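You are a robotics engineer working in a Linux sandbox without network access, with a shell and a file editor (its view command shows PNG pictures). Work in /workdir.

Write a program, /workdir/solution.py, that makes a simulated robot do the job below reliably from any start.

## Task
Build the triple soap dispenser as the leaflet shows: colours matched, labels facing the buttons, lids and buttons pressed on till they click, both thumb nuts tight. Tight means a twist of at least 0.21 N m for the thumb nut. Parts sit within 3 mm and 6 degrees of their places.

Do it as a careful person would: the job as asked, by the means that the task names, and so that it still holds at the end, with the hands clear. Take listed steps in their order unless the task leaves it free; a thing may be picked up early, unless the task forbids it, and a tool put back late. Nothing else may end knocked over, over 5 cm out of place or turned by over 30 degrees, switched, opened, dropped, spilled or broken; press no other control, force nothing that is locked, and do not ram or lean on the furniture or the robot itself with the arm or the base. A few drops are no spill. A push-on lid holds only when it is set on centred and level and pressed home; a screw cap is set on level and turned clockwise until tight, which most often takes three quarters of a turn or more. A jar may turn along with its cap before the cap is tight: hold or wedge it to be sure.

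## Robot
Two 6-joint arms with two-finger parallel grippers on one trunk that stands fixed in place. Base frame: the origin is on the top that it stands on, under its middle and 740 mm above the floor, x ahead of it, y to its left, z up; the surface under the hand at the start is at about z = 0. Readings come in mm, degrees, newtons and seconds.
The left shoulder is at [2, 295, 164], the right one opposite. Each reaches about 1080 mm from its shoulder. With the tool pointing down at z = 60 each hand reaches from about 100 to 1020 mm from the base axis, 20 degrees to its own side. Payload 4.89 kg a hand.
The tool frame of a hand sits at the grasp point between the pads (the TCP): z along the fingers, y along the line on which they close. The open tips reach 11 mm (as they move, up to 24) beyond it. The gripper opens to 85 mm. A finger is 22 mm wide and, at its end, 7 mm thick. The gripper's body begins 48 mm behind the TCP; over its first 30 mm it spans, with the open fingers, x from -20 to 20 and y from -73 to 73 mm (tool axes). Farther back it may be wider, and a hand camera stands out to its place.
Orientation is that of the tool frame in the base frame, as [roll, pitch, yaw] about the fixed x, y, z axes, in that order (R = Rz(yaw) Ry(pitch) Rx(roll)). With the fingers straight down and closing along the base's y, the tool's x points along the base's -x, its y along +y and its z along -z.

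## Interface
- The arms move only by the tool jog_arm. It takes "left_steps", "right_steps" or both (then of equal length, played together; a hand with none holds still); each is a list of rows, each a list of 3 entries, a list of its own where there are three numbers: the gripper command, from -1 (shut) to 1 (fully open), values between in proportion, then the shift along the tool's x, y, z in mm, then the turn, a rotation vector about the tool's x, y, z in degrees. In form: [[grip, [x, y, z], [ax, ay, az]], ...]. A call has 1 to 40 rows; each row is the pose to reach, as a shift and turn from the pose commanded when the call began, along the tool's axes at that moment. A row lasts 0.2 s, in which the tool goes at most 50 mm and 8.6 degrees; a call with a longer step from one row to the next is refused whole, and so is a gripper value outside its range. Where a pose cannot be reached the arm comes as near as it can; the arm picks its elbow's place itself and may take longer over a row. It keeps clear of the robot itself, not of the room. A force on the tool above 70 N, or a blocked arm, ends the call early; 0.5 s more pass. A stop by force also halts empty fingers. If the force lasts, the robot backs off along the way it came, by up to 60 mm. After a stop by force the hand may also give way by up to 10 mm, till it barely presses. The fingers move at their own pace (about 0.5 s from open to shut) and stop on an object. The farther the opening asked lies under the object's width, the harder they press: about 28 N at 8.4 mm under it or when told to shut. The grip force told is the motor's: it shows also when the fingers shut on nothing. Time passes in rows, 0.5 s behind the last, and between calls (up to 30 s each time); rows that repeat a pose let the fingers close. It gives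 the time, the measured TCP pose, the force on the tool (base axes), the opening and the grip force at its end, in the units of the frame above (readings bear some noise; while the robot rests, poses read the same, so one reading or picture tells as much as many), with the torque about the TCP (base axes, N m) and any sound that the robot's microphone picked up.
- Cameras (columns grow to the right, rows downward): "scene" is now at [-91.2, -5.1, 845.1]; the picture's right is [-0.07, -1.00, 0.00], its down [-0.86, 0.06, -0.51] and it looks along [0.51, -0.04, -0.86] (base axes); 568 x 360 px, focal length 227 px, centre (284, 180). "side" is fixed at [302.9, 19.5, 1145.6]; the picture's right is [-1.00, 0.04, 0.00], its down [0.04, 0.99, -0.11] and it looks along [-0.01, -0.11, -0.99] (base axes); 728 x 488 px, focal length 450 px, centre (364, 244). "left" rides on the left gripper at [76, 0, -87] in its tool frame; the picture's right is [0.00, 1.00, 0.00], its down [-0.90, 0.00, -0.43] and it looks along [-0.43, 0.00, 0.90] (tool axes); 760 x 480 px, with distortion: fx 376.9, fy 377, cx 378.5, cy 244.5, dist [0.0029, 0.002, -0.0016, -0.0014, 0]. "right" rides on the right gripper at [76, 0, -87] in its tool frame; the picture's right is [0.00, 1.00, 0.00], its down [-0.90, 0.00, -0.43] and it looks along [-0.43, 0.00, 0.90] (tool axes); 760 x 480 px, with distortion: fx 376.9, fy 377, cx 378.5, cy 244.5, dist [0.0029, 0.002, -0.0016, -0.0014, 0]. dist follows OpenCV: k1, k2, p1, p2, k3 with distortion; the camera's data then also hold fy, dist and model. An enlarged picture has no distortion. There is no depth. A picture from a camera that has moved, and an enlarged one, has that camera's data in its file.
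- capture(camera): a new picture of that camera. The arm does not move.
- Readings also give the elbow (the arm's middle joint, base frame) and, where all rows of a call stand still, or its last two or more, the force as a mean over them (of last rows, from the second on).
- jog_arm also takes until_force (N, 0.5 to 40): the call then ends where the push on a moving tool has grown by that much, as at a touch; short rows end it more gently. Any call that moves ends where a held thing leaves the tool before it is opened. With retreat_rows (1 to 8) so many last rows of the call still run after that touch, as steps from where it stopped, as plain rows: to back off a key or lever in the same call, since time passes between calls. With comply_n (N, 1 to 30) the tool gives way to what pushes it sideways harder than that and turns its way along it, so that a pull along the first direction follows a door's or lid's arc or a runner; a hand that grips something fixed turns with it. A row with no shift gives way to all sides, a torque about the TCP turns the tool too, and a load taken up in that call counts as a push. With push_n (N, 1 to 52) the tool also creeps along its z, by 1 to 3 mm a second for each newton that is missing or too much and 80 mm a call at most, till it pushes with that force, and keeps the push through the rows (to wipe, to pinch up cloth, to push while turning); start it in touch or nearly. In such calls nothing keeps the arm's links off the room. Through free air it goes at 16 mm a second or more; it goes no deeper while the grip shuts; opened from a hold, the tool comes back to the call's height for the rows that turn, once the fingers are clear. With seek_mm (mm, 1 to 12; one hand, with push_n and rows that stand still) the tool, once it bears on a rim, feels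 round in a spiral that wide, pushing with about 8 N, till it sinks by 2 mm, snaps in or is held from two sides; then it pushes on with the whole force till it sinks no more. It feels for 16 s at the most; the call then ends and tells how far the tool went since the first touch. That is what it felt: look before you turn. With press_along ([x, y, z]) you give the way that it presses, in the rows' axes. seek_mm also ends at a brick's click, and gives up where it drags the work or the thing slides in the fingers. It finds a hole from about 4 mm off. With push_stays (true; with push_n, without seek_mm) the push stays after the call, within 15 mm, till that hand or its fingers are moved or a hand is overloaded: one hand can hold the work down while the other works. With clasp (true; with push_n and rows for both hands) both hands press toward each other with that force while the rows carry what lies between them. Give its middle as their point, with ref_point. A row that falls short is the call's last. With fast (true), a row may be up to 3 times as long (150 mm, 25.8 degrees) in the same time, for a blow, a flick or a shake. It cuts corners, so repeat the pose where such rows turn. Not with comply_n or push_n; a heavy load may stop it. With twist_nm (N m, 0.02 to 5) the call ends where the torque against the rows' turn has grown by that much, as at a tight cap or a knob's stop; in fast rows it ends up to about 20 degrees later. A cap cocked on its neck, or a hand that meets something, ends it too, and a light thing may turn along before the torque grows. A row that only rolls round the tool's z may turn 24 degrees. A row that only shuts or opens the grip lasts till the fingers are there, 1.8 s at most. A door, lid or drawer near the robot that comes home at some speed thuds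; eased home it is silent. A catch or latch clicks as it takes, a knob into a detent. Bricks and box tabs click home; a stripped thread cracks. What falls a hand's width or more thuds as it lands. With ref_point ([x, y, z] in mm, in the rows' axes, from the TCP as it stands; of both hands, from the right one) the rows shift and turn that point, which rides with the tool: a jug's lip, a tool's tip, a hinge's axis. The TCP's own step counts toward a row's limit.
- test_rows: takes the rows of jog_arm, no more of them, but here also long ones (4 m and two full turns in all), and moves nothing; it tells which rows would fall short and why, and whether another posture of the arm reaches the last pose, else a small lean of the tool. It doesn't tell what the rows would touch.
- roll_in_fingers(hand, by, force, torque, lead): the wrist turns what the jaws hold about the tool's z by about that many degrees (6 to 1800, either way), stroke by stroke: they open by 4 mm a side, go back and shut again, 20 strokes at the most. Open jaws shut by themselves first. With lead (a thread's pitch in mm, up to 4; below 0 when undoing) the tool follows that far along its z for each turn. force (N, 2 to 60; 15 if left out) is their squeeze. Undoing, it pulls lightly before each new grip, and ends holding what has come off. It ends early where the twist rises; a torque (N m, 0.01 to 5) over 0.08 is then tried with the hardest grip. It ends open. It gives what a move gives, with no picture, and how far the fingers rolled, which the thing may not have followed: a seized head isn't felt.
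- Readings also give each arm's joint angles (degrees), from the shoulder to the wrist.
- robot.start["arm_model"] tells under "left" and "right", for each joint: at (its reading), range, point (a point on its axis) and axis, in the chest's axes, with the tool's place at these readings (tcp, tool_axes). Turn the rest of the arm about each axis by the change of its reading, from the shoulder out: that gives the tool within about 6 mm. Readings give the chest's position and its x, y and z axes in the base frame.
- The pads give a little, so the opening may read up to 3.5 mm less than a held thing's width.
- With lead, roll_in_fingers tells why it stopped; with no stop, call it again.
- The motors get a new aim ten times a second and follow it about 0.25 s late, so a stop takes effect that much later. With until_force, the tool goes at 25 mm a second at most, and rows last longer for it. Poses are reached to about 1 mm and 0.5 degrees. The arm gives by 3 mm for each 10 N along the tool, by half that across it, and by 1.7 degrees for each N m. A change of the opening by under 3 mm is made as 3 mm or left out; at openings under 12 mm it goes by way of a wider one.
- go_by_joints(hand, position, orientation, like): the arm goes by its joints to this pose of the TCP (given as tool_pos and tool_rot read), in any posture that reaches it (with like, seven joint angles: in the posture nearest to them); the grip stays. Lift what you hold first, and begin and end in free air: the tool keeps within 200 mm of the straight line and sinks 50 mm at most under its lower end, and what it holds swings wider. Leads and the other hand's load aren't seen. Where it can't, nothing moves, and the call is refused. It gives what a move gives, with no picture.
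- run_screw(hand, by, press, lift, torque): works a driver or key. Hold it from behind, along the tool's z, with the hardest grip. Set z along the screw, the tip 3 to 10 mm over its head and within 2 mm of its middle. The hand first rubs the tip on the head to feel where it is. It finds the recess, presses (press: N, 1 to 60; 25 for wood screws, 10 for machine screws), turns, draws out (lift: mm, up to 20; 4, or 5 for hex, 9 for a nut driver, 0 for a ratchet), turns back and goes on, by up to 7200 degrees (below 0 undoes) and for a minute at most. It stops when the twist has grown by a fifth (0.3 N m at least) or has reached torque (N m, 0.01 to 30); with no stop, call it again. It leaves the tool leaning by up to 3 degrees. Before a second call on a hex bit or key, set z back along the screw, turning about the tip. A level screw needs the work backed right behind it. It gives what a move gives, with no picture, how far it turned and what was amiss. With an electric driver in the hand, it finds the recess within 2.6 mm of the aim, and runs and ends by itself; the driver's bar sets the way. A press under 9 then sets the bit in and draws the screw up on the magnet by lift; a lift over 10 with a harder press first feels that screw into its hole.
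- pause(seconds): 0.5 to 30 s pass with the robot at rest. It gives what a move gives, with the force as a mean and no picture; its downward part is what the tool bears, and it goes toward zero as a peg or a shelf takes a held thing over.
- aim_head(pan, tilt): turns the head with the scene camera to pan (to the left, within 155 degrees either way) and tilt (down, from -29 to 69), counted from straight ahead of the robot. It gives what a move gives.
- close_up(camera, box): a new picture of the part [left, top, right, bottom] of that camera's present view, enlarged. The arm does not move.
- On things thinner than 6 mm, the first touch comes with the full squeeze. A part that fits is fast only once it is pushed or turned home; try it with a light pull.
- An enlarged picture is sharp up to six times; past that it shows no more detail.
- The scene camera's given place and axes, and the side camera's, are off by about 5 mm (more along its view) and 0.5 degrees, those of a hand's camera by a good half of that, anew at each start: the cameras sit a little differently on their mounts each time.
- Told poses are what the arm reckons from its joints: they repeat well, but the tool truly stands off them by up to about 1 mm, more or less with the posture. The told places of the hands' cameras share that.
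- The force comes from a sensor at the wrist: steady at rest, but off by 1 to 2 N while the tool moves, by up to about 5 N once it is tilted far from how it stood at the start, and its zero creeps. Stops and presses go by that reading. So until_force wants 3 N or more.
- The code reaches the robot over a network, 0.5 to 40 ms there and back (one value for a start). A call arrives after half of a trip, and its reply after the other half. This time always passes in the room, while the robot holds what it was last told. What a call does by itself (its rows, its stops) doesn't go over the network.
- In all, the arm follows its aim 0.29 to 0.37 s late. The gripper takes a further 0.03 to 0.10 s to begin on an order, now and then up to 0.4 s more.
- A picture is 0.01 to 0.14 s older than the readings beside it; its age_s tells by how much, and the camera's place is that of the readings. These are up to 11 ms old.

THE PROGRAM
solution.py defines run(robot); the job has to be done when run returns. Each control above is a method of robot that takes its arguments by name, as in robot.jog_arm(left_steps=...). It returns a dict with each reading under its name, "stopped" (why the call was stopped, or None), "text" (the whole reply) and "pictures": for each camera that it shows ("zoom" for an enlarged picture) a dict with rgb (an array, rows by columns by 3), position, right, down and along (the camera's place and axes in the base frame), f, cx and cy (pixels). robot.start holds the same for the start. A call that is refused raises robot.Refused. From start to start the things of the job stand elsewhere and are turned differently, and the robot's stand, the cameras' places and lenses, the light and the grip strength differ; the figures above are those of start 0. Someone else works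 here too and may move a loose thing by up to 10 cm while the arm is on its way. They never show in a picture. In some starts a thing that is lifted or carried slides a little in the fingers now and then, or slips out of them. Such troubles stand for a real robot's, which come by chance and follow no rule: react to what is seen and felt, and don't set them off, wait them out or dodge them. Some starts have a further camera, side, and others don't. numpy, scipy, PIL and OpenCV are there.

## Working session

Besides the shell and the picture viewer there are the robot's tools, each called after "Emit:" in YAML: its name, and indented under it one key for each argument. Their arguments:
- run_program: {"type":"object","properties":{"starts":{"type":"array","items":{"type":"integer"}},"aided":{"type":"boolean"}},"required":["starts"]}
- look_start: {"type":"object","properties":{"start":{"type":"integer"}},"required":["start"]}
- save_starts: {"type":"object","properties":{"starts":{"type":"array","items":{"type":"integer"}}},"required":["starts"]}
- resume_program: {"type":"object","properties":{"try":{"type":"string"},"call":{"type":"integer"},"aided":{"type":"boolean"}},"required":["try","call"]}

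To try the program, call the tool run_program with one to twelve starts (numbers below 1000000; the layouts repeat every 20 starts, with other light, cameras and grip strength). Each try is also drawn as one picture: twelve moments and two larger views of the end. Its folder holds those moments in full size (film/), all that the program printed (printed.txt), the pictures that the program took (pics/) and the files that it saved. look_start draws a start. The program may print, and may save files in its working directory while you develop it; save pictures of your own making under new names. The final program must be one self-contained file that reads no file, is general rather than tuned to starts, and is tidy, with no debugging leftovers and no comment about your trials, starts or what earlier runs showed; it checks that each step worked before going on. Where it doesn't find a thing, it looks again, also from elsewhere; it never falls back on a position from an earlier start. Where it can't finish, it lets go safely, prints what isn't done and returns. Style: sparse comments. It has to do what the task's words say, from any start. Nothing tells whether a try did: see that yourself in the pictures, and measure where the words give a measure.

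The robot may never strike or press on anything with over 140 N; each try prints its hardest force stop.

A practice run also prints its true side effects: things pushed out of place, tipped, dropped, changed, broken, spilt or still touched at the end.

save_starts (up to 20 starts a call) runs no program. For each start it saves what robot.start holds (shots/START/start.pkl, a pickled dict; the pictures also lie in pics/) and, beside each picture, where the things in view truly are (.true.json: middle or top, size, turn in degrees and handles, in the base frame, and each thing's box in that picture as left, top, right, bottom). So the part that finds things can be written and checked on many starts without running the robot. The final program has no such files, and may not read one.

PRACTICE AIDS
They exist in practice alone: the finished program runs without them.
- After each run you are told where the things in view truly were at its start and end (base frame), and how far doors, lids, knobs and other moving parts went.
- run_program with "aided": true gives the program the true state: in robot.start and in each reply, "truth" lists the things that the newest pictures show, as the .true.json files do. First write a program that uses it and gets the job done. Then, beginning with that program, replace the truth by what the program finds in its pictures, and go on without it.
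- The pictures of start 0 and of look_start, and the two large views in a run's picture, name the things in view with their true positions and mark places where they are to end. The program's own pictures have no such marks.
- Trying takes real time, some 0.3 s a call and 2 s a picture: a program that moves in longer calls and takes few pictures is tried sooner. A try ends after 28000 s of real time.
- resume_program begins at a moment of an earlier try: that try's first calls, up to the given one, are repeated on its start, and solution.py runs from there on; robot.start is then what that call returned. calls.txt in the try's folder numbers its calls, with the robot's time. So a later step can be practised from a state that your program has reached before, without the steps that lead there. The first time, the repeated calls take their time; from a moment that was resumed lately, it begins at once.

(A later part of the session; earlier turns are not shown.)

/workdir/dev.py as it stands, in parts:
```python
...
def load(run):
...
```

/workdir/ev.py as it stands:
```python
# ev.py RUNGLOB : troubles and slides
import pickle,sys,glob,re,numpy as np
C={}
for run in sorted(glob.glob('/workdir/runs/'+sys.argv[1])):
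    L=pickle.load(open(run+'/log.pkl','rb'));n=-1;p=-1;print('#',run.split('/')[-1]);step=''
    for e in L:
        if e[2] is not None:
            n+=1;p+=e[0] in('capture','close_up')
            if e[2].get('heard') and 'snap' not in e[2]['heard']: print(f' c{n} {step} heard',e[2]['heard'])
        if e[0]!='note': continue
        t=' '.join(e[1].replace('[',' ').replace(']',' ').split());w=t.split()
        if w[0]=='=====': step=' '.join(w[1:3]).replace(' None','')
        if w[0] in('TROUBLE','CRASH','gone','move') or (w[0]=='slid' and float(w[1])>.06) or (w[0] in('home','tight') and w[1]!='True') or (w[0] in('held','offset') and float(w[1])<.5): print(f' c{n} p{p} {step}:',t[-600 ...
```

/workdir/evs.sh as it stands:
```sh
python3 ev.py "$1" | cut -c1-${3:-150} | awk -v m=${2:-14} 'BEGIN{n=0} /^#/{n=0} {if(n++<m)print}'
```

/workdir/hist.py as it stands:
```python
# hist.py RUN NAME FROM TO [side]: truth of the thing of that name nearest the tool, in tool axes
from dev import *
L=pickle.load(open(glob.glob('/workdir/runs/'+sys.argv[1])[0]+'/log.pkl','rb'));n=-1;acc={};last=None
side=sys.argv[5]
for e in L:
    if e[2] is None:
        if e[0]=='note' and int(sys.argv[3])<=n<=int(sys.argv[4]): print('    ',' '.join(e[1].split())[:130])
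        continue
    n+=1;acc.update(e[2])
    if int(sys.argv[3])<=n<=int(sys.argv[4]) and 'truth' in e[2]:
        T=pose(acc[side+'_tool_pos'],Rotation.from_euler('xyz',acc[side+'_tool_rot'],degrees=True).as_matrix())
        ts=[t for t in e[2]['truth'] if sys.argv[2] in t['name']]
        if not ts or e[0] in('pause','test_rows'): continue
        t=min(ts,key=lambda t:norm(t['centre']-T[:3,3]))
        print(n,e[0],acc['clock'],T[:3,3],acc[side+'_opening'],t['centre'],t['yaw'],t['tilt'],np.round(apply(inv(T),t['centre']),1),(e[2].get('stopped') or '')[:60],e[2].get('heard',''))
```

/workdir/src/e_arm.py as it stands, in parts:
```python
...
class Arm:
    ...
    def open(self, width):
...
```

Emit:
run_program:
  starts: [131,132,133,134,135,136,137,138,139,140,141,142]
  aided: true

```text
start 131: the program ran to its end; ended at 1397 s after 921 calls; force stops 0; side effects: none; picture: runs/024_start131/film.png
truly, at the start (base frame, mm): dispenser frame middle [346.0, -4.0, 97.0], turned -16.0 degrees; dispenser nozzle middle [322.0, 380.0, 26.0], turned -82.0 degrees; rubber valve middle [238.0, 369.0, 20.0], turned -82.0 degrees; soap tank middle [432.0, 309.0, 40.0], turned -82.0 degrees; dispenser nozzle middle [333.0, 295.0, 26.0], turned -82.0 degrees; rubber valve middle [249.0, 284.0, 20.0], turned -82.0 degrees; soap tank middle [444.0, 223.0, 40.0], turned -82.0 degrees; dispenser nozzle middle [345.0, 210.0, 26.0], turned -82.0 degrees; rubber valve middle [261.0, 199.0, 20.0], turned -82.0 degrees; soap tank middle [421.0, 394.0, 40.0], turned -82.0 degrees; lock bar middle [464.0, -295.0, 17.0], turned -76.0 degrees; tank lid middle [413.0, -397.0, 16.0], turned -76.0 degrees; push button middle [339.0, -416.0, 17.0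], turned -76.0 degrees; tank lid middle [370.0, -231.0, 16.0], turned -76.0 degrees; push button middle [317.0, -333.0, 17.0], turned -76.0 degrees; tank lid middle [392.0, -314.0, 16.0], turned -76.0 degrees
truly, at the end (base frame, mm): dispenser frame middle [346.0, -5.0, 97.0], turned -16.0 degrees; soap tank middle [278.0, 14.0, 114.0], turned -16.0 degrees; dispenser nozzle middle [413.0, -23.0, 72.0], turned -138.0 degrees; rubber valve middle [346.0, -5.0, 93.0], turned -97.0 degrees; soap tank middle [345.0, -5.0, 114.0], turned -16.0 degrees; dispenser nozzle middle [345.0, -5.0, 72.0], turned -129.0 degrees; rubber valve middle [413.0, -23.0, 93.0], turned -114.0 degrees; soap tank middle [413.0, -24.0, 114.0], turned -16.0 degrees; lock bar middle [346.0, -5.0, 173.0], turned -16.0 degrees; tank lid middle [278.0, 14.0, 156.0], turned -106.0 degrees; push button middle [266.0, -31.0, 91.0], turned -16.0 degrees; tank lid middle [345.0, -5.0, 156.0], turned -16.0 degrees; push button middle [333.0, -50.0, 91.0], turned -16.0 degrees; tank lid middle [413.0, -24.0, 156.0], turned -106.0 degrees; push button middle [400.0, -69.0, 91.0], turned -16.0 degrees; thumb nut middle [454.0, -36.0, 185.0], turned -129.0 degrees
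done 18
real 2380 cpu 258

start 132: the program ran to its end; ended at 1409 s after 945 calls; force stops 0; side effects: none; picture: runs/024_start132/film.png
truly, at the start (base frame, mm): dispenser frame middle [382.0, 14.0, 97.0], turned -21.0 degrees; dispenser nozzle middle [370.0, 432.0, 26.0], turned -94.0 degrees; rubber valve middle [285.0, 438.0, 20.0], turned -94.0 degrees; soap tank middle [463.0, 339.0, 40.0], turned -94.0 degrees; dispenser nozzle middle [364.0, 346.0, 26.0], turned -94.0 degrees; rubber valve middle [279.0, 352.0, 20.0], turned -94.0 degrees; soap tank middle [457.0, 254.0, 40.0], turned -94.0 degrees; dispenser nozzle middle [358.0, 261.0, 26.0], turned -94.0 degrees; rubber valve middle [273.0, 267.0, 20.0], turned -94.0 degrees; soap tank middle [470.0, 425.0, 40.0], turned -94.0 degrees; lock bar middle [466.0, -329.0, 17.0], turned -94.0 degrees; tank lid middle [385.0, -409.0, 16.0], turned -94.0 degrees; push button middle [308.0, -404.0, 17.0], turned -94.0 degrees; tank lid middle [397.0, -238.0, 16.0], turned -94.0 degrees; push button middle [314.0, -318.0, 17.0], turned -94.0 degrees; tank lid middle [391.0, -324.0, 16.0], turned -94.0 degrees
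truly, at the end (base frame, mm): dispenser frame middle [382.0, 13.0, 97.0], turned -21.0 degrees; dispenser nozzle middle [316.0, 39.0, 72.0], turned 78.0 degrees; rubber valve middle [382.0, 12.0, 92.0], turned -145.0 degrees; soap tank middle [316.0, 38.0, 114.0], turned -21.0 degrees; dispenser nozzle middle [382.0, 12.0, 72.0], turned -175.0 degrees; rubber valve middle [447.0, -13.0, 92.0], turned 169.0 degrees; soap tank middle [382.0, 13.0, 114.0], turned -21.0 degrees; dispenser nozzle middle [447.0, -13.0, 72.0], turned -160.0 degrees; rubber valve middle [316.0, 39.0, 92.0], turned 95.0 degrees; soap tank middle [447.0, -13.0, 114.0], turned -21.0 degrees; lock bar middle [381.0, 13.0, 173.0], turned -22.0 degrees; tank lid middle [316.0, 38.0, 156.0], turned -111.0 degrees; push button middle [299.0, -5.0, 91.0], turned -21.0 degrees; tank lid middle [382.0, 13.0, 156.0], turned -21.0 degrees; push button middle [364.0, -31.0, 91.0], turned -21.0 degrees; tank lid middle [447.0, -13.0, 156.0], turned -111.0 degrees
done 18
real 2470 cpu 254

start 133: the program ran to its end; ended at 1246 s after 839 calls; force stops 0; side effects: none; picture: runs/024_start133/film.png
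truly, at the start (base frame, mm): dispenser frame middle [381.0, 19.0, 97.0], turned 32.0 degrees; dispenser nozzle middle [369.0, 405.0, 26.0], turned -92.0 degrees; rubber valve middle [284.0, 407.0, 20.0], turned -92.0 degrees; soap tank middle [466.0, 316.0, 40.0], turned -92.0 degrees; dispenser nozzle middle [366.0, 319.0, 26.0], turned -92.0 degrees; rubber valve middle [281.0, 321.0, 20.0], turned -92.0 degrees; soap tank middle [464.0, 230.0, 40.0], turned -92.0 degrees; dispenser nozzle middle [364.0, 233.0, 26.0], turned -92.0 degrees; rubber valve middle [279.0, 235.0, 20.0], turned -92.0 degrees; soap tank middle [469.0, 402.0, 40.0], turned -92.0 degrees; lock bar middle [489.0, -256.0, 17.0], turned -86.0 degrees; tank lid middle [421.0, -347.0, 16.0], turned -86.0 degrees; push button middle [344.0, -353.0, 17.0], turned -86.0 degrees; tank lid middle [407.0, -176.0, 16.0], turned -86.0 degrees; push button middle [337.0, -268.0, 17.0], turned -86.0 degrees; tank lid middle [414.0, -262.0, 16.0], turned -86.0 degrees
truly, at the end (base frame, mm): dispenser frame middle [381.0, 18.0, 97.0], turned 32.0 degrees; dispenser nozzle middle [322.0, -19.0, 72.0], turned -121.0 degrees; rubber valve middle [440.0, 55.0, 92.0], turned 136.0 degrees; soap tank middle [321.0, -19.0, 114.0], turned 32.0 degrees; dispenser nozzle middle [440.0, 55.0, 72.0], turned -105.0 degrees; rubber valve middle [381.0, 18.0, 92.0], turned -165.0 degrees; soap tank middle [381.0, 17.0, 114.0], turned 32.0 degrees; dispenser nozzle middle [380.0, 18.0, 72.0], turned -90.0 degrees; rubber valve middle [322.0, -19.0, 92.0], turned 165.0 degrees; soap tank middle [441.0, 56.0, 114.0], turned 32.0 degrees; lock bar middle [381.0, 19.0, 173.0], turned 32.0 degrees; tank lid middle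 [321.0, -19.0, 156.0], turned -58.0 degrees; push button middle [346.0, -59.0, 91.0], turned 32.0 degrees; tank lid middle [381.0, 17.0, 156.0], turned -58.0 degrees; push button middle [406.0, -22.0, 91.0], turned 31.0 degrees; tank lid middle [441.0, 56.0, 156.0], turned -58.0 degrees
done 18
real 2282 cpu 218

start 134: the program ran to its end; ended at 1323 s after 901 calls; force stops 0; side effects: none; picture: runs/024_start134/film.png
truly, at the start (base frame, mm): dispenser frame middle [345.0, 46.0, 97.0], turned -170.0 degrees; dispenser nozzle middle [318.0, 371.0, 26.0], turned -89.0 degrees; rubber valve middle [233.0, 370.0, 20.0], turned -89.0 degrees; soap tank middle [420.0, 287.0, 40.0], turned -89.0 degrees; dispenser nozzle middle [320.0, 285.0, 26.0], turned -89.0 degrees; rubber valve middle [235.0, 284.0, 20.0], turned -89.0 degrees; soap tank middle [422.0, 201.0, 40.0], turned -89.0 degrees; dispenser nozzle middle [322.0, 199.0, 26.0], turned -89.0 degrees; rubber valve middle [237.0, 198.0, 20.0], turned -89.0 degrees; soap tank middle [418.0, 373.0, 40.0], turned -89.0 degrees; lock bar middle [472.0, -283.0, 17.0], turned -79.0 degrees; tank lid middle [415.0, -382.0, 16.0], turned -79.0 degrees; push button middle [340.0, -397.0, 17.0], turned -79.0 degrees; tank lid middle [381.0, -213.0, 16.0], turned -79.0 degrees; push button middle [323.0, -313.0, 17.0], turned -79.0 degrees; tank lid middle [398.0, -298.0, 16.0], turned -79.0 degrees
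truly, at the end (base frame, mm): dispenser frame middle [345.0, 46.0, 97.0], turned -170.0 degrees; rubber valve middle [345.0, 46.0, 92.0], turned -126.0 degrees; soap tank middle [414.0, 59.0, 114.0], turned -170.0 degrees; dispenser nozzle middle [276.0, 34.0, 72.0], turned 146.0 degrees; rubber valve middle [415.0, 58.0, 92.0], turned 114.0 degrees; soap tank middle [345.0, 46.0, 114.0], turned -170.0 degrees; dispenser nozzle middle [345.0, 46.0, 72.0], turned -109.0 degrees; rubber valve middle [276.0, 33.0, 91.0], turned 164.0 degrees; soap tank middle [277.0, 34.0, 114.0], turned -170.0 degrees; lock bar middle [346.0, 47.0, 173.0], turned 10.0 degrees; tank lid middle [414.0, 59.0, 156.0], turned -80.0 degrees; push button middle [406.0, 104.0, 91.0], turned -170.0 degrees; tank lid middle [345.0, 46.0, 156.0], turned -80.0 degrees; push button middle [337.0, 92.0, 91.0], turned -169.0 degrees; tank lid middle [277.0, 34.0, 156.0], turned -80.0 degrees; push button middle [268.0, 79.0, 91.0], turned -170.0 degrees
done 18
real 2391 cpu 243

start 135: the program ran to its end; ended at 1496 s after 988 calls; force stops 0; side effects: none; picture: runs/024_start135/film.png
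truly, at the start (base frame, mm): dispenser frame middle [336.0, -45.0, 97.0], turned 83.0 degrees; dispenser nozzle middle [270.0, 353.0, 26.0], turned -85.0 degrees; rubber valve middle [185.0, 345.0, 20.0], turned -85.0 degrees; soap tank middle [377.0, 275.0, 40.0], turned -85.0 degrees; dispenser nozzle middle [277.0, 267.0, 26.0], turned -85.0 degrees; rubber valve middle [192.0, 260.0, 20.0], turned -85.0 degrees; soap tank middle [384.0, 190.0, 40.0], turned -85.0 degrees; dispenser nozzle middle [284.0, 181.0, 26.0], turned -85.0 degrees; rubber valve middle [200.0, 174.0, 20.0], turned -85.0 degrees; soap tank middle [369.0, 361.0, 40.0], turned -85.0 degrees; lock bar middle [433.0, -371.0, 17.0], turned -87.0 degrees; tank lid middle [362.0, -460.0, 16.0], turned -87.0 degrees; push button middle [285.0, -463.0, 17.0], turned -87.0 degrees; tank lid middle [354.0, -288.0, 16.0], turned -87.0 degrees; push button middle [281.0, -377.0, 17.0], turned -87.0 degrees; tank lid middle [358.0, -374.0, 16.0], turned -87.0 degrees
truly, at the end (base frame, mm): dispenser frame middle [336.0, -46.0, 97.0], turned 83.0 degrees; dispenser nozzle middle [327.0, -115.0, 72.0], turned -18.0 degrees; rubber valve middle [328.0, -115.0, 92.0], turned 6.0 degrees; soap tank middle [327.0, -115.0, 114.0], turned 83.0 degrees; dispenser nozzle middle [346.0, 24.0, 72.0], turned -131.0 degrees; rubber valve middle [336.0, -46.0, 92.0], turned -109.0 degrees; soap tank middle [336.0, -46.0, 114.0], turned 83.0 degrees; dispenser nozzle middle [336.0, -45.0, 72.0], turned -102.0 degrees; rubber valve middle [346.0, 24.0, 92.0], turned 162.0 degrees; soap tank middle [346.0, 24.0, 114.0], turned 84.0 degrees; lock bar middle [336.0, -46.0, 173.0], turned 82.0 degrees; tank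 lid middle [327.0, -115.0, 156.0], turned -7.0 degrees; push button middle [374.0, -121.0, 91.0], turned -97.0 degrees; tank lid middle [336.0, -46.0, 156.0], turned -7.0 degrees; push button middle [383.0, -52.0, 91.0], turned -98.0 degrees; tank lid middle [346.0, 24.0, 156.0], turned -6.0 degrees
done 18
real 2737 cpu 257

start 136: the program ran to its end; ended at 1336 s after 875 calls; force stops 0; side effects: none; picture: runs/024_start136/film.png
truly, at the start (base frame, mm): dispenser frame middle [360.0, 11.0, 97.0], turned 136.0 degrees; dispenser nozzle middle [368.0, 392.0, 26.0], turned -94.0 degrees; rubber valve middle [283.0, 397.0, 20.0], turned -94.0 degrees; soap tank middle [462.0, 299.0, 40.0], turned -94.0 degrees; dispenser nozzle middle [362.0, 306.0, 26.0], turned -94.0 degrees; rubber valve middle [278.0, 312.0, 20.0], turned -94.0 degrees; soap tank middle [457.0, 213.0, 40.0], turned -94.0 degrees; dispenser nozzle middle [357.0, 220.0, 26.0], turned -94.0 degrees; rubber valve middle [272.0, 226.0, 20.0], turned -94.0 degrees; soap tank middle [468.0, 385.0, 40.0], turned -94.0 degrees; lock bar middle [478.0, -279.0, 17.0], turned -83.0 degrees; tank lid middle [415.0, -374.0, 16.0], turned -83.0 degrees; push button middle [338.0, -383.0, 17.0], turned -83.0 degrees; tank lid middle [393.0, -203.0, 16.0], turned -83.0 degrees; push button middle [327.0, -298.0, 17.0], turned -83.0 degrees; tank lid middle [404.0, -288.0, 16.0], turned -83.0 degrees
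truly, at the end (base frame, mm): dispenser frame middle [360.0, 11.0, 97.0], turned 136.0 degrees; dispenser nozzle middle [410.0, -37.0, 72.0], turned -16.0 degrees; rubber valve middle [411.0, -37.0, 93.0], turned -49.0 degrees; soap tank middle [410.0, -37.0, 114.0], turned 136.0 degrees; dispenser nozzle middle [310.0, 60.0, 72.0], turned -93.0 degrees; rubber valve middle [311.0, 59.0, 91.0], turned 27.0 degrees; soap tank middle [360.0, 11.0, 114.0], turned 136.0 degrees; dispenser nozzle middle [360.0, 11.0, 72.0], turned -78.0 degrees; rubber valve middle [360.0, 10.0, 93.0], turned -108.0 degrees; soap tank middle [309.0, 60.0, 114.0], turned 136.0 degrees; lock bar middle [360.0, 11.0, 173.0], turned -44.0 degrees; tank lid middle [410.0, -37.0, 156.0], turned -134.0 degrees; push button middle [443.0, -4.0, 91.0], turned 136.0 degrees; tank lid middle [360.0, 11.0, 156.0], turned -44.0 degrees; push button middle [393.0, 44.0, 91.0], turned -44.0 degrees; tank lid middle [309.0, 60.0, 156.0], turned 46.0 degrees
done 18
real 2374 cpu 233

start 137: the program ran to its end; ended at 1563 s after 1010 calls; force stops 0; side effects: none; picture: runs/024_start137/film.png
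truly, at the start (base frame, mm): dispenser frame middle [295.0, -21.0, 97.0], turned -85.0 degrees; dispenser nozzle middle [291.0, 388.0, 26.0], turned -90.0 degrees; rubber valve middle [206.0, 389.0, 20.0], turned -90.0 degrees; soap tank middle [391.0, 302.0, 40.0], turned -90.0 degrees; dispenser nozzle middle [291.0, 302.0, 26.0], turned -90.0 degrees; rubber valve middle [206.0, 303.0, 20.0], turned -90.0 degrees; soap tank middle [390.0, 216.0, 40.0], turned -90.0 degrees; dispenser nozzle middle [290.0, 216.0, 26.0], turned -90.0 degrees; rubber valve middle [205.0, 217.0, 20.0], turned -90.0 degrees; soap tank middle [391.0, 388.0, 40.0], turned -90.0 degrees; lock bar middle [434.0, -332.0, 17.0], turned -87.0 degrees; tank lid middle [364.0, -422.0, 16.0], turned -87.0 degrees; push button middle [287.0, -427.0, 17.0], turned -87.0 degrees; tank lid middle [354.0, -250.0, 16.0], turned -87.0 degrees; push button middle [282.0, -341.0, 17.0], turned -87.0 degrees; tank lid middle [359.0, -336.0, 16.0], turned -87.0 degrees
truly, at the end (base frame, mm): dispenser frame middle [295.0, -20.0, 97.0], turned -85.0 degrees; dispenser nozzle middle [289.0, 50.0, 72.0], turned -116.0 degrees; soap tank middle [289.0, 49.0, 114.0], turned -86.0 degrees; soap tank middle [295.0, -20.0, 114.0], turned -86.0 degrees; dispenser nozzle middle [295.0, -20.0, 72.0], turned -116.0 degrees; rubber valve middle [289.0, 49.0, 91.0], turned -10.0 degrees; soap tank middle [301.0, -90.0, 114.0], turned -85.0 degrees; lock bar middle [295.0, -20.0, 173.0], turned 95.0 degrees; tank lid middle [289.0, 49.0, 156.0], turned 4.0 degrees; push button middle [242.0, 45.0, 91.0], turned 95.0 degrees; tank lid middle [295.0, -20.0, 156.0], turned -86.0 degrees; push button middle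 [249.0, -25.0, 91.0], turned 95.0 degrees; tank lid middle [301.0, -90.0, 156.0], turned 5.0 degrees; push button middle [255.0, -94.0, 91.0], turned 95.0 degrees; thumb nut middle [286.0, 91.0, 185.0], turned -48.0 degrees; thumb nut middle [305.0, -132.0, 185.0], turned 131.0 degrees
done 18
real 2808 cpu 280

start 138: the program ran to its end; ended at 1384 s after 885 calls; force stops 0; side effects: none; picture: runs/024_start138/film.png
truly, at the start (base frame, mm): dispenser frame middle [315.0, -46.0, 97.0], turned 48.0 degrees; dispenser nozzle middle [326.0, 351.0, 26.0], turned -90.0 degrees; rubber valve middle [241.0, 351.0, 20.0], turned -90.0 degrees; soap tank middle [426.0, 265.0, 40.0], turned -90.0 degrees; dispenser nozzle middle [326.0, 265.0, 26.0], turned -90.0 degrees; rubber valve middle [241.0, 265.0, 20.0], turned -90.0 degrees; soap tank middle [426.0, 179.0, 40.0], turned -90.0 degrees; dispenser nozzle middle [326.0, 179.0, 26.0], turned -90.0 degrees; rubber valve middle [241.0, 179.0, 20.0], turned -90.0 degrees; soap tank middle [426.0, 351.0, 40.0], turned -90.0 degrees; lock bar middle [440.0, -348.0, 17.0], turned -88.0 degrees; tank lid middle [369.0, -437.0, 16.0], turned -88.0 degrees; push button middle [292.0, -440.0, 17.0], turned -88.0 degrees; tank lid middle [361.0, -265.0, 16.0], turned -88.0 degrees; push button middle [288.0, -354.0, 17.0], turned -88.0 degrees; tank lid middle [365.0, -351.0, 16.0], turned -88.0 degrees
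truly, at the end (base frame, mm): dispenser frame middle [315.0, -46.0, 97.0], turned 48.0 degrees; dispenser nozzle middle [314.0, -46.0, 72.0], turned 168.0 degrees; rubber valve middle [314.0, -46.0, 92.0], turned -102.0 degrees; soap tank middle [267.0, -97.0, 114.0], turned 48.0 degrees; dispenser nozzle middle [361.0, 6.0, 72.0], turned -88.0 degrees; rubber valve middle [268.0, -98.0, 91.0], turned 153.0 degrees; soap tank middle [314.0, -46.0, 114.0], turned 48.0 degrees; dispenser nozzle middle [268.0, -97.0, 72.0], turned -73.0 degrees; rubber valve middle [361.0, 6.0, 92.0], turned 122.0 degrees; soap tank middle [361.0, 6.0, 114.0], turned 48.0 degrees; lock bar middle [314.0, -46.0, 173.0], turned 47.0 degrees; tank lid middle [267.0, -97.0, 156.0], turned -42.0 degrees; push button middle [303.0, -129.0, 91.0], turned -132.0 degrees; tank lid middle [314.0, -46.0, 156.0], turned -42.0 degrees; push button middle [350.0, -77.0, 91.0], turned -132.0 degrees; tank lid middle [361.0, 6.0, 156.0], turned -42.0 degrees
done 18
real 2477 cpu 235

start 139: the program ran to its end; ended at 1278 s after 841 calls; force stops 0; side effects: none; picture: runs/024_start139/film.png
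truly, at the start (base frame, mm): dispenser frame middle [339.0, -70.0, 97.0], turned -161.0 degrees; dispenser nozzle middle [359.0, 291.0, 26.0], turned -97.0 degrees; rubber valve middle [275.0, 301.0, 20.0], turned -97.0 degrees; soap tank middle [448.0, 193.0, 40.0], turned -97.0 degrees; dispenser nozzle middle [349.0, 206.0, 26.0], turned -97.0 degrees; rubber valve middle [264.0, 216.0, 20.0], turned -97.0 degrees; soap tank middle [437.0, 108.0, 40.0], turned -97.0 degrees; dispenser nozzle middle [338.0, 120.0, 26.0], turned -97.0 degrees; rubber valve middle [254.0, 131.0, 20.0], turned -97.0 degrees; soap tank middle [458.0, 279.0, 40.0], turned -97.0 degrees; lock bar middle [488.0, -328.0, 17.0], turned -87.0 degrees; tank lid middle [417.0, -417.0, 16.0], turned -87.0 degrees; push button middle [340.0, -421.0, 17.0], turned -87.0 degrees; tank lid middle [409.0, -245.0, 16.0], turned -87.0 degrees; push button middle [336.0, -335.0, 17.0], turned -87.0 degrees; tank lid middle [413.0, -331.0, 16.0], turned -87.0 degrees
truly, at the end (base frame, mm): dispenser frame middle [338.0, -70.0, 97.0], turned -161.0 degrees; dispenser nozzle middle [272.0, -93.0, 72.0], turned 147.0 degrees; rubber valve middle [272.0, -94.0, 92.0], turned 147.0 degrees; soap tank middle [404.0, -47.0, 114.0], turned -161.0 degrees; dispenser nozzle middle [338.0, -70.0, 72.0], turned -109.0 degrees; rubber valve middle [338.0, -70.0, 92.0], turned -139.0 degrees; soap tank middle [338.0, -71.0, 114.0], turned -161.0 degrees; dispenser nozzle middle [404.0, -47.0, 72.0], turned -92.0 degrees; rubber valve middle [404.0, -47.0, 92.0], turned 178.0 degrees; soap tank middle [272.0, -93.0, 114.0], turned -161.0 degrees; lock bar middle [339.0, -71.0, 173.0], turned 19.0 degrees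; tank lid middle [404.0, -47.0, 156.0], turned -71.0 degrees; push button middle [389.0, -3.0, 91.0], turned -160.0 degrees; tank lid middle [338.0, -71.0, 156.0], turned -71.0 degrees; push button middle [323.0, -26.0, 91.0], turned -161.0 degrees; tank lid middle [272.0, -93.0, 156.0], turned -71.0 degrees
done 18
real 2317 cpu 221

start 140: the program ran to its end; ended at 1441 s after 941 calls; force stops 0; side effects: none; picture: runs/024_start140/film.png
truly, at the start (base frame, mm): dispenser frame middle [364.0, -59.0, 97.0], turned 92.0 degrees; dispenser nozzle middle [368.0, 310.0, 26.0], turned -88.0 degrees; rubber valve middle [283.0, 307.0, 20.0], turned -88.0 degrees; soap tank middle [470.0, 227.0, 40.0], turned -88.0 degrees; dispenser nozzle middle [370.0, 224.0, 26.0], turned -88.0 degrees; rubber valve middle [285.0, 221.0, 20.0], turned -88.0 degrees; soap tank middle [473.0, 141.0, 40.0], turned -88.0 degrees; dispenser nozzle middle [373.0, 138.0, 26.0], turned -88.0 degrees; soap tank middle [468.0, 313.0, 40.0], turned -88.0 degrees; lock bar middle [485.0, -388.0, 17.0], turned -90.0 degrees; tank lid middle [409.0, -473.0, 16.0], turned -90.0 degrees; push button middle [332.0, -473.0, 17.0], turned -90.0 degrees; tank lid middle [410.0, -301.0, 16.0], turned -90.0 degrees; push button middle [333.0, -387.0, 17.0], turned -90.0 degrees; tank lid middle [410.0, -387.0, 16.0], turned -90.0 degrees; push button middle [333.0, -301.0, 17.0], turned -90.0 degrees
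truly, at the end (base frame, mm): dispenser frame middle [363.0, -59.0, 97.0], turned 92.0 degrees; dispenser nozzle middle [361.0, 12.0, 72.0], turned -130.0 degrees; rubber valve middle [364.0, -59.0, 91.0], turned -131.0 degrees; soap tank middle [366.0, -128.0, 114.0], turned 92.0 degrees; dispenser nozzle middle [363.0, -59.0, 72.0], turned -117.0 degrees; rubber valve middle [361.0, 11.0, 91.0], turned -12.0 degrees; soap tank middle [363.0, -59.0, 114.0], turned 92.0 degrees; soap tank middle [361.0, 11.0, 114.0], turned 92.0 degrees; lock bar middle [363.0, -59.0, 173.0], turned 92.0 degrees; tank lid middle [366.0, -128.0, 156.0], turned 2.0 degrees; push button middle [413.0, -127.0, 91.0], turned 92.0 degrees; tank lid middle [363.0, -59.0, 156.0], turned -88.0 degrees; push button middle [410.0, -57.0, 91.0], turned 91.0 degrees; tank lid middle [361.0, 11.0, 156.0], turned 2.0 degrees; push button middle [408.0, 13.0, 91.0], turned 92.0 degrees; thumb nut middle [360.0, 53.0, 185.0], turned 6.0 degrees
done 18
real 2576 cpu 253

start 141: the program ran to its end; ended at 1585 s after 1067 calls; force stops 0; side effects: none; picture: runs/024_start141/film.png
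truly, at the start (base frame, mm): dispenser frame middle [345.0, -36.0, 97.0], turned -14.0 degrees; dispenser nozzle middle [374.0, 414.0, 26.0], turned -93.0 degrees; rubber valve middle [289.0, 418.0, 20.0], turned -93.0 degrees; soap tank middle [469.0, 323.0, 40.0], turned -93.0 degrees; dispenser nozzle middle [370.0, 328.0, 26.0], turned -93.0 degrees; rubber valve middle [285.0, 332.0, 20.0], turned -93.0 degrees; soap tank middle [465.0, 237.0, 40.0], turned -93.0 degrees; dispenser nozzle middle [365.0, 242.0, 26.0], turned -93.0 degrees; rubber valve middle [280.0, 246.0, 20.0], turned -93.0 degrees; soap tank middle [474.0, 409.0, 40.0], turned -93.0 degrees; lock bar middle [487.0, -344.0, 17.0], turned -87.0 degrees; tank lid middle [415.0, -433.0, 16.0], turned -87.0 degrees; push button middle [339.0, -437.0, 17.0], turned -87.0 degrees; tank lid middle [408.0, -261.0, 16.0], turned -87.0 degrees; push button middle [335.0, -351.0, 17.0], turned -87.0 degrees; tank lid middle [412.0, -347.0, 16.0], turned -87.0 degrees
truly, at the end (base frame, mm): dispenser frame middle [345.0, -37.0, 97.0], turned -15.0 degrees; dispenser nozzle middle [277.0, -19.0, 72.0], turned 87.0 degrees; rubber valve middle [413.0, -55.0, 92.0], turned 164.0 degrees; soap tank middle [277.0, -19.0, 114.0], turned -15.0 degrees; dispenser nozzle middle [413.0, -55.0, 72.0], turned -167.0 degrees; rubber valve middle [346.0, -38.0, 92.0], turned -168.0 degrees; soap tank middle [344.0, -37.0, 114.0], turned -15.0 degrees; dispenser nozzle middle [345.0, -37.0, 72.0], turned -152.0 degrees; soap tank middle [412.0, -55.0, 114.0], turned -15.0 degrees; lock bar middle [344.0, -37.0, 173.0], turned -15.0 degrees; tank lid middle [277.0, -19.0, 156.0], turned -105.0 degrees;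 push button middle [265.0, -65.0, 91.0], turned -15.0 degrees; tank lid middle [344.0, -37.0, 156.0], turned -15.0 degrees; push button middle [333.0, -83.0, 91.0], turned -15.0 degrees; tank lid middle [412.0, -55.0, 156.0], turned -104.0 degrees; push button middle [401.0, -100.0, 91.0], turned -15.0 degrees
done 18
real 2725 cpu 293

start 142: the program ran to its end; ended at 911 s after 597 calls; force stops 0; side effects: none; picture: runs/024_start142/film.png
truly, at the start (base frame, mm): dispenser frame middle [334.0, 3.0, 97.0], turned 103.0 degrees; dispenser nozzle middle [358.0, 387.0, 26.0], turned -89.0 degrees; rubber valve middle [273.0, 385.0, 20.0], turned -89.0 degrees; soap tank middle [460.0, 303.0, 40.0], turned -89.0 degrees; dispenser nozzle middle [360.0, 301.0, 26.0], turned -89.0 degrees; rubber valve middle [275.0, 299.0, 20.0], turned -89.0 degrees; soap tank middle [461.0, 217.0, 40.0], turned -89.0 degrees; dispenser nozzle middle [361.0, 215.0, 26.0], turned -89.0 degrees; rubber valve middle [276.0, 214.0, 20.0], turned -89.0 degrees; soap tank middle [458.0, 389.0, 40.0], turned -89.0 degrees; lock bar middle [461.0, -317.0, 17.0], turned -93.0 degrees; tank lid middle [381.0, -399.0, 16.0], turned -93.0 degrees; push button middle [304.0, -395.0, 17.0], turned -93.0 degrees; tank lid middle [390.0, -227.0, 16.0], turned -93.0 degrees; push button middle [309.0, -309.0, 17.0], turned -93.0 degrees; tank lid middle [386.0, -313.0, 16.0], turned -93.0 degrees
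truly, at the end (base frame, mm): dispenser frame middle [334.0, 3.0, 97.0], turned 103.0 degrees; dispenser nozzle middle [349.0, -65.0, 72.0], turned -46.0 degrees; rubber valve middle [350.0, -65.0, 91.0], turned 0.0 degrees; soap tank middle [350.0, -65.0, 114.0], turned 103.0 degrees; dispenser nozzle middle [317.0, 71.0, 72.0], turned -121.0 degrees; rubber valve middle [333.0, 3.0, 92.0], turned -133.0 degrees; soap tank middle [333.0, 3.0, 114.0], turned 103.0 degrees; dispenser nozzle middle [333.0, 3.0, 72.0], turned -106.0 degrees; rubber valve middle [317.0, 71.0, 91.0], turned -1.0 degrees; soap tank middle [318.0, 70.0, 114.0], turned 103.0 degrees; lock bar middle [461.0, -317.0, 17.0], turned -93.0 degrees; tank lid middle [350.0, -65.0, 156.0], turned 14.0 degrees; push button middle [304.0, -395.0, 17.0], turned -93.0 degrees; tank lid middle [391.0, -229.0, 16.0], turned -87.0 degrees; push button middle [309.0, -309.0, 17.0], turned -93.0 degrees; tank lid middle [386.0, -313.0, 16.0], turned -93.0 degrees
Stopped: red lid: its seat is not where it was
done 10
real 1549 cpu 224
```

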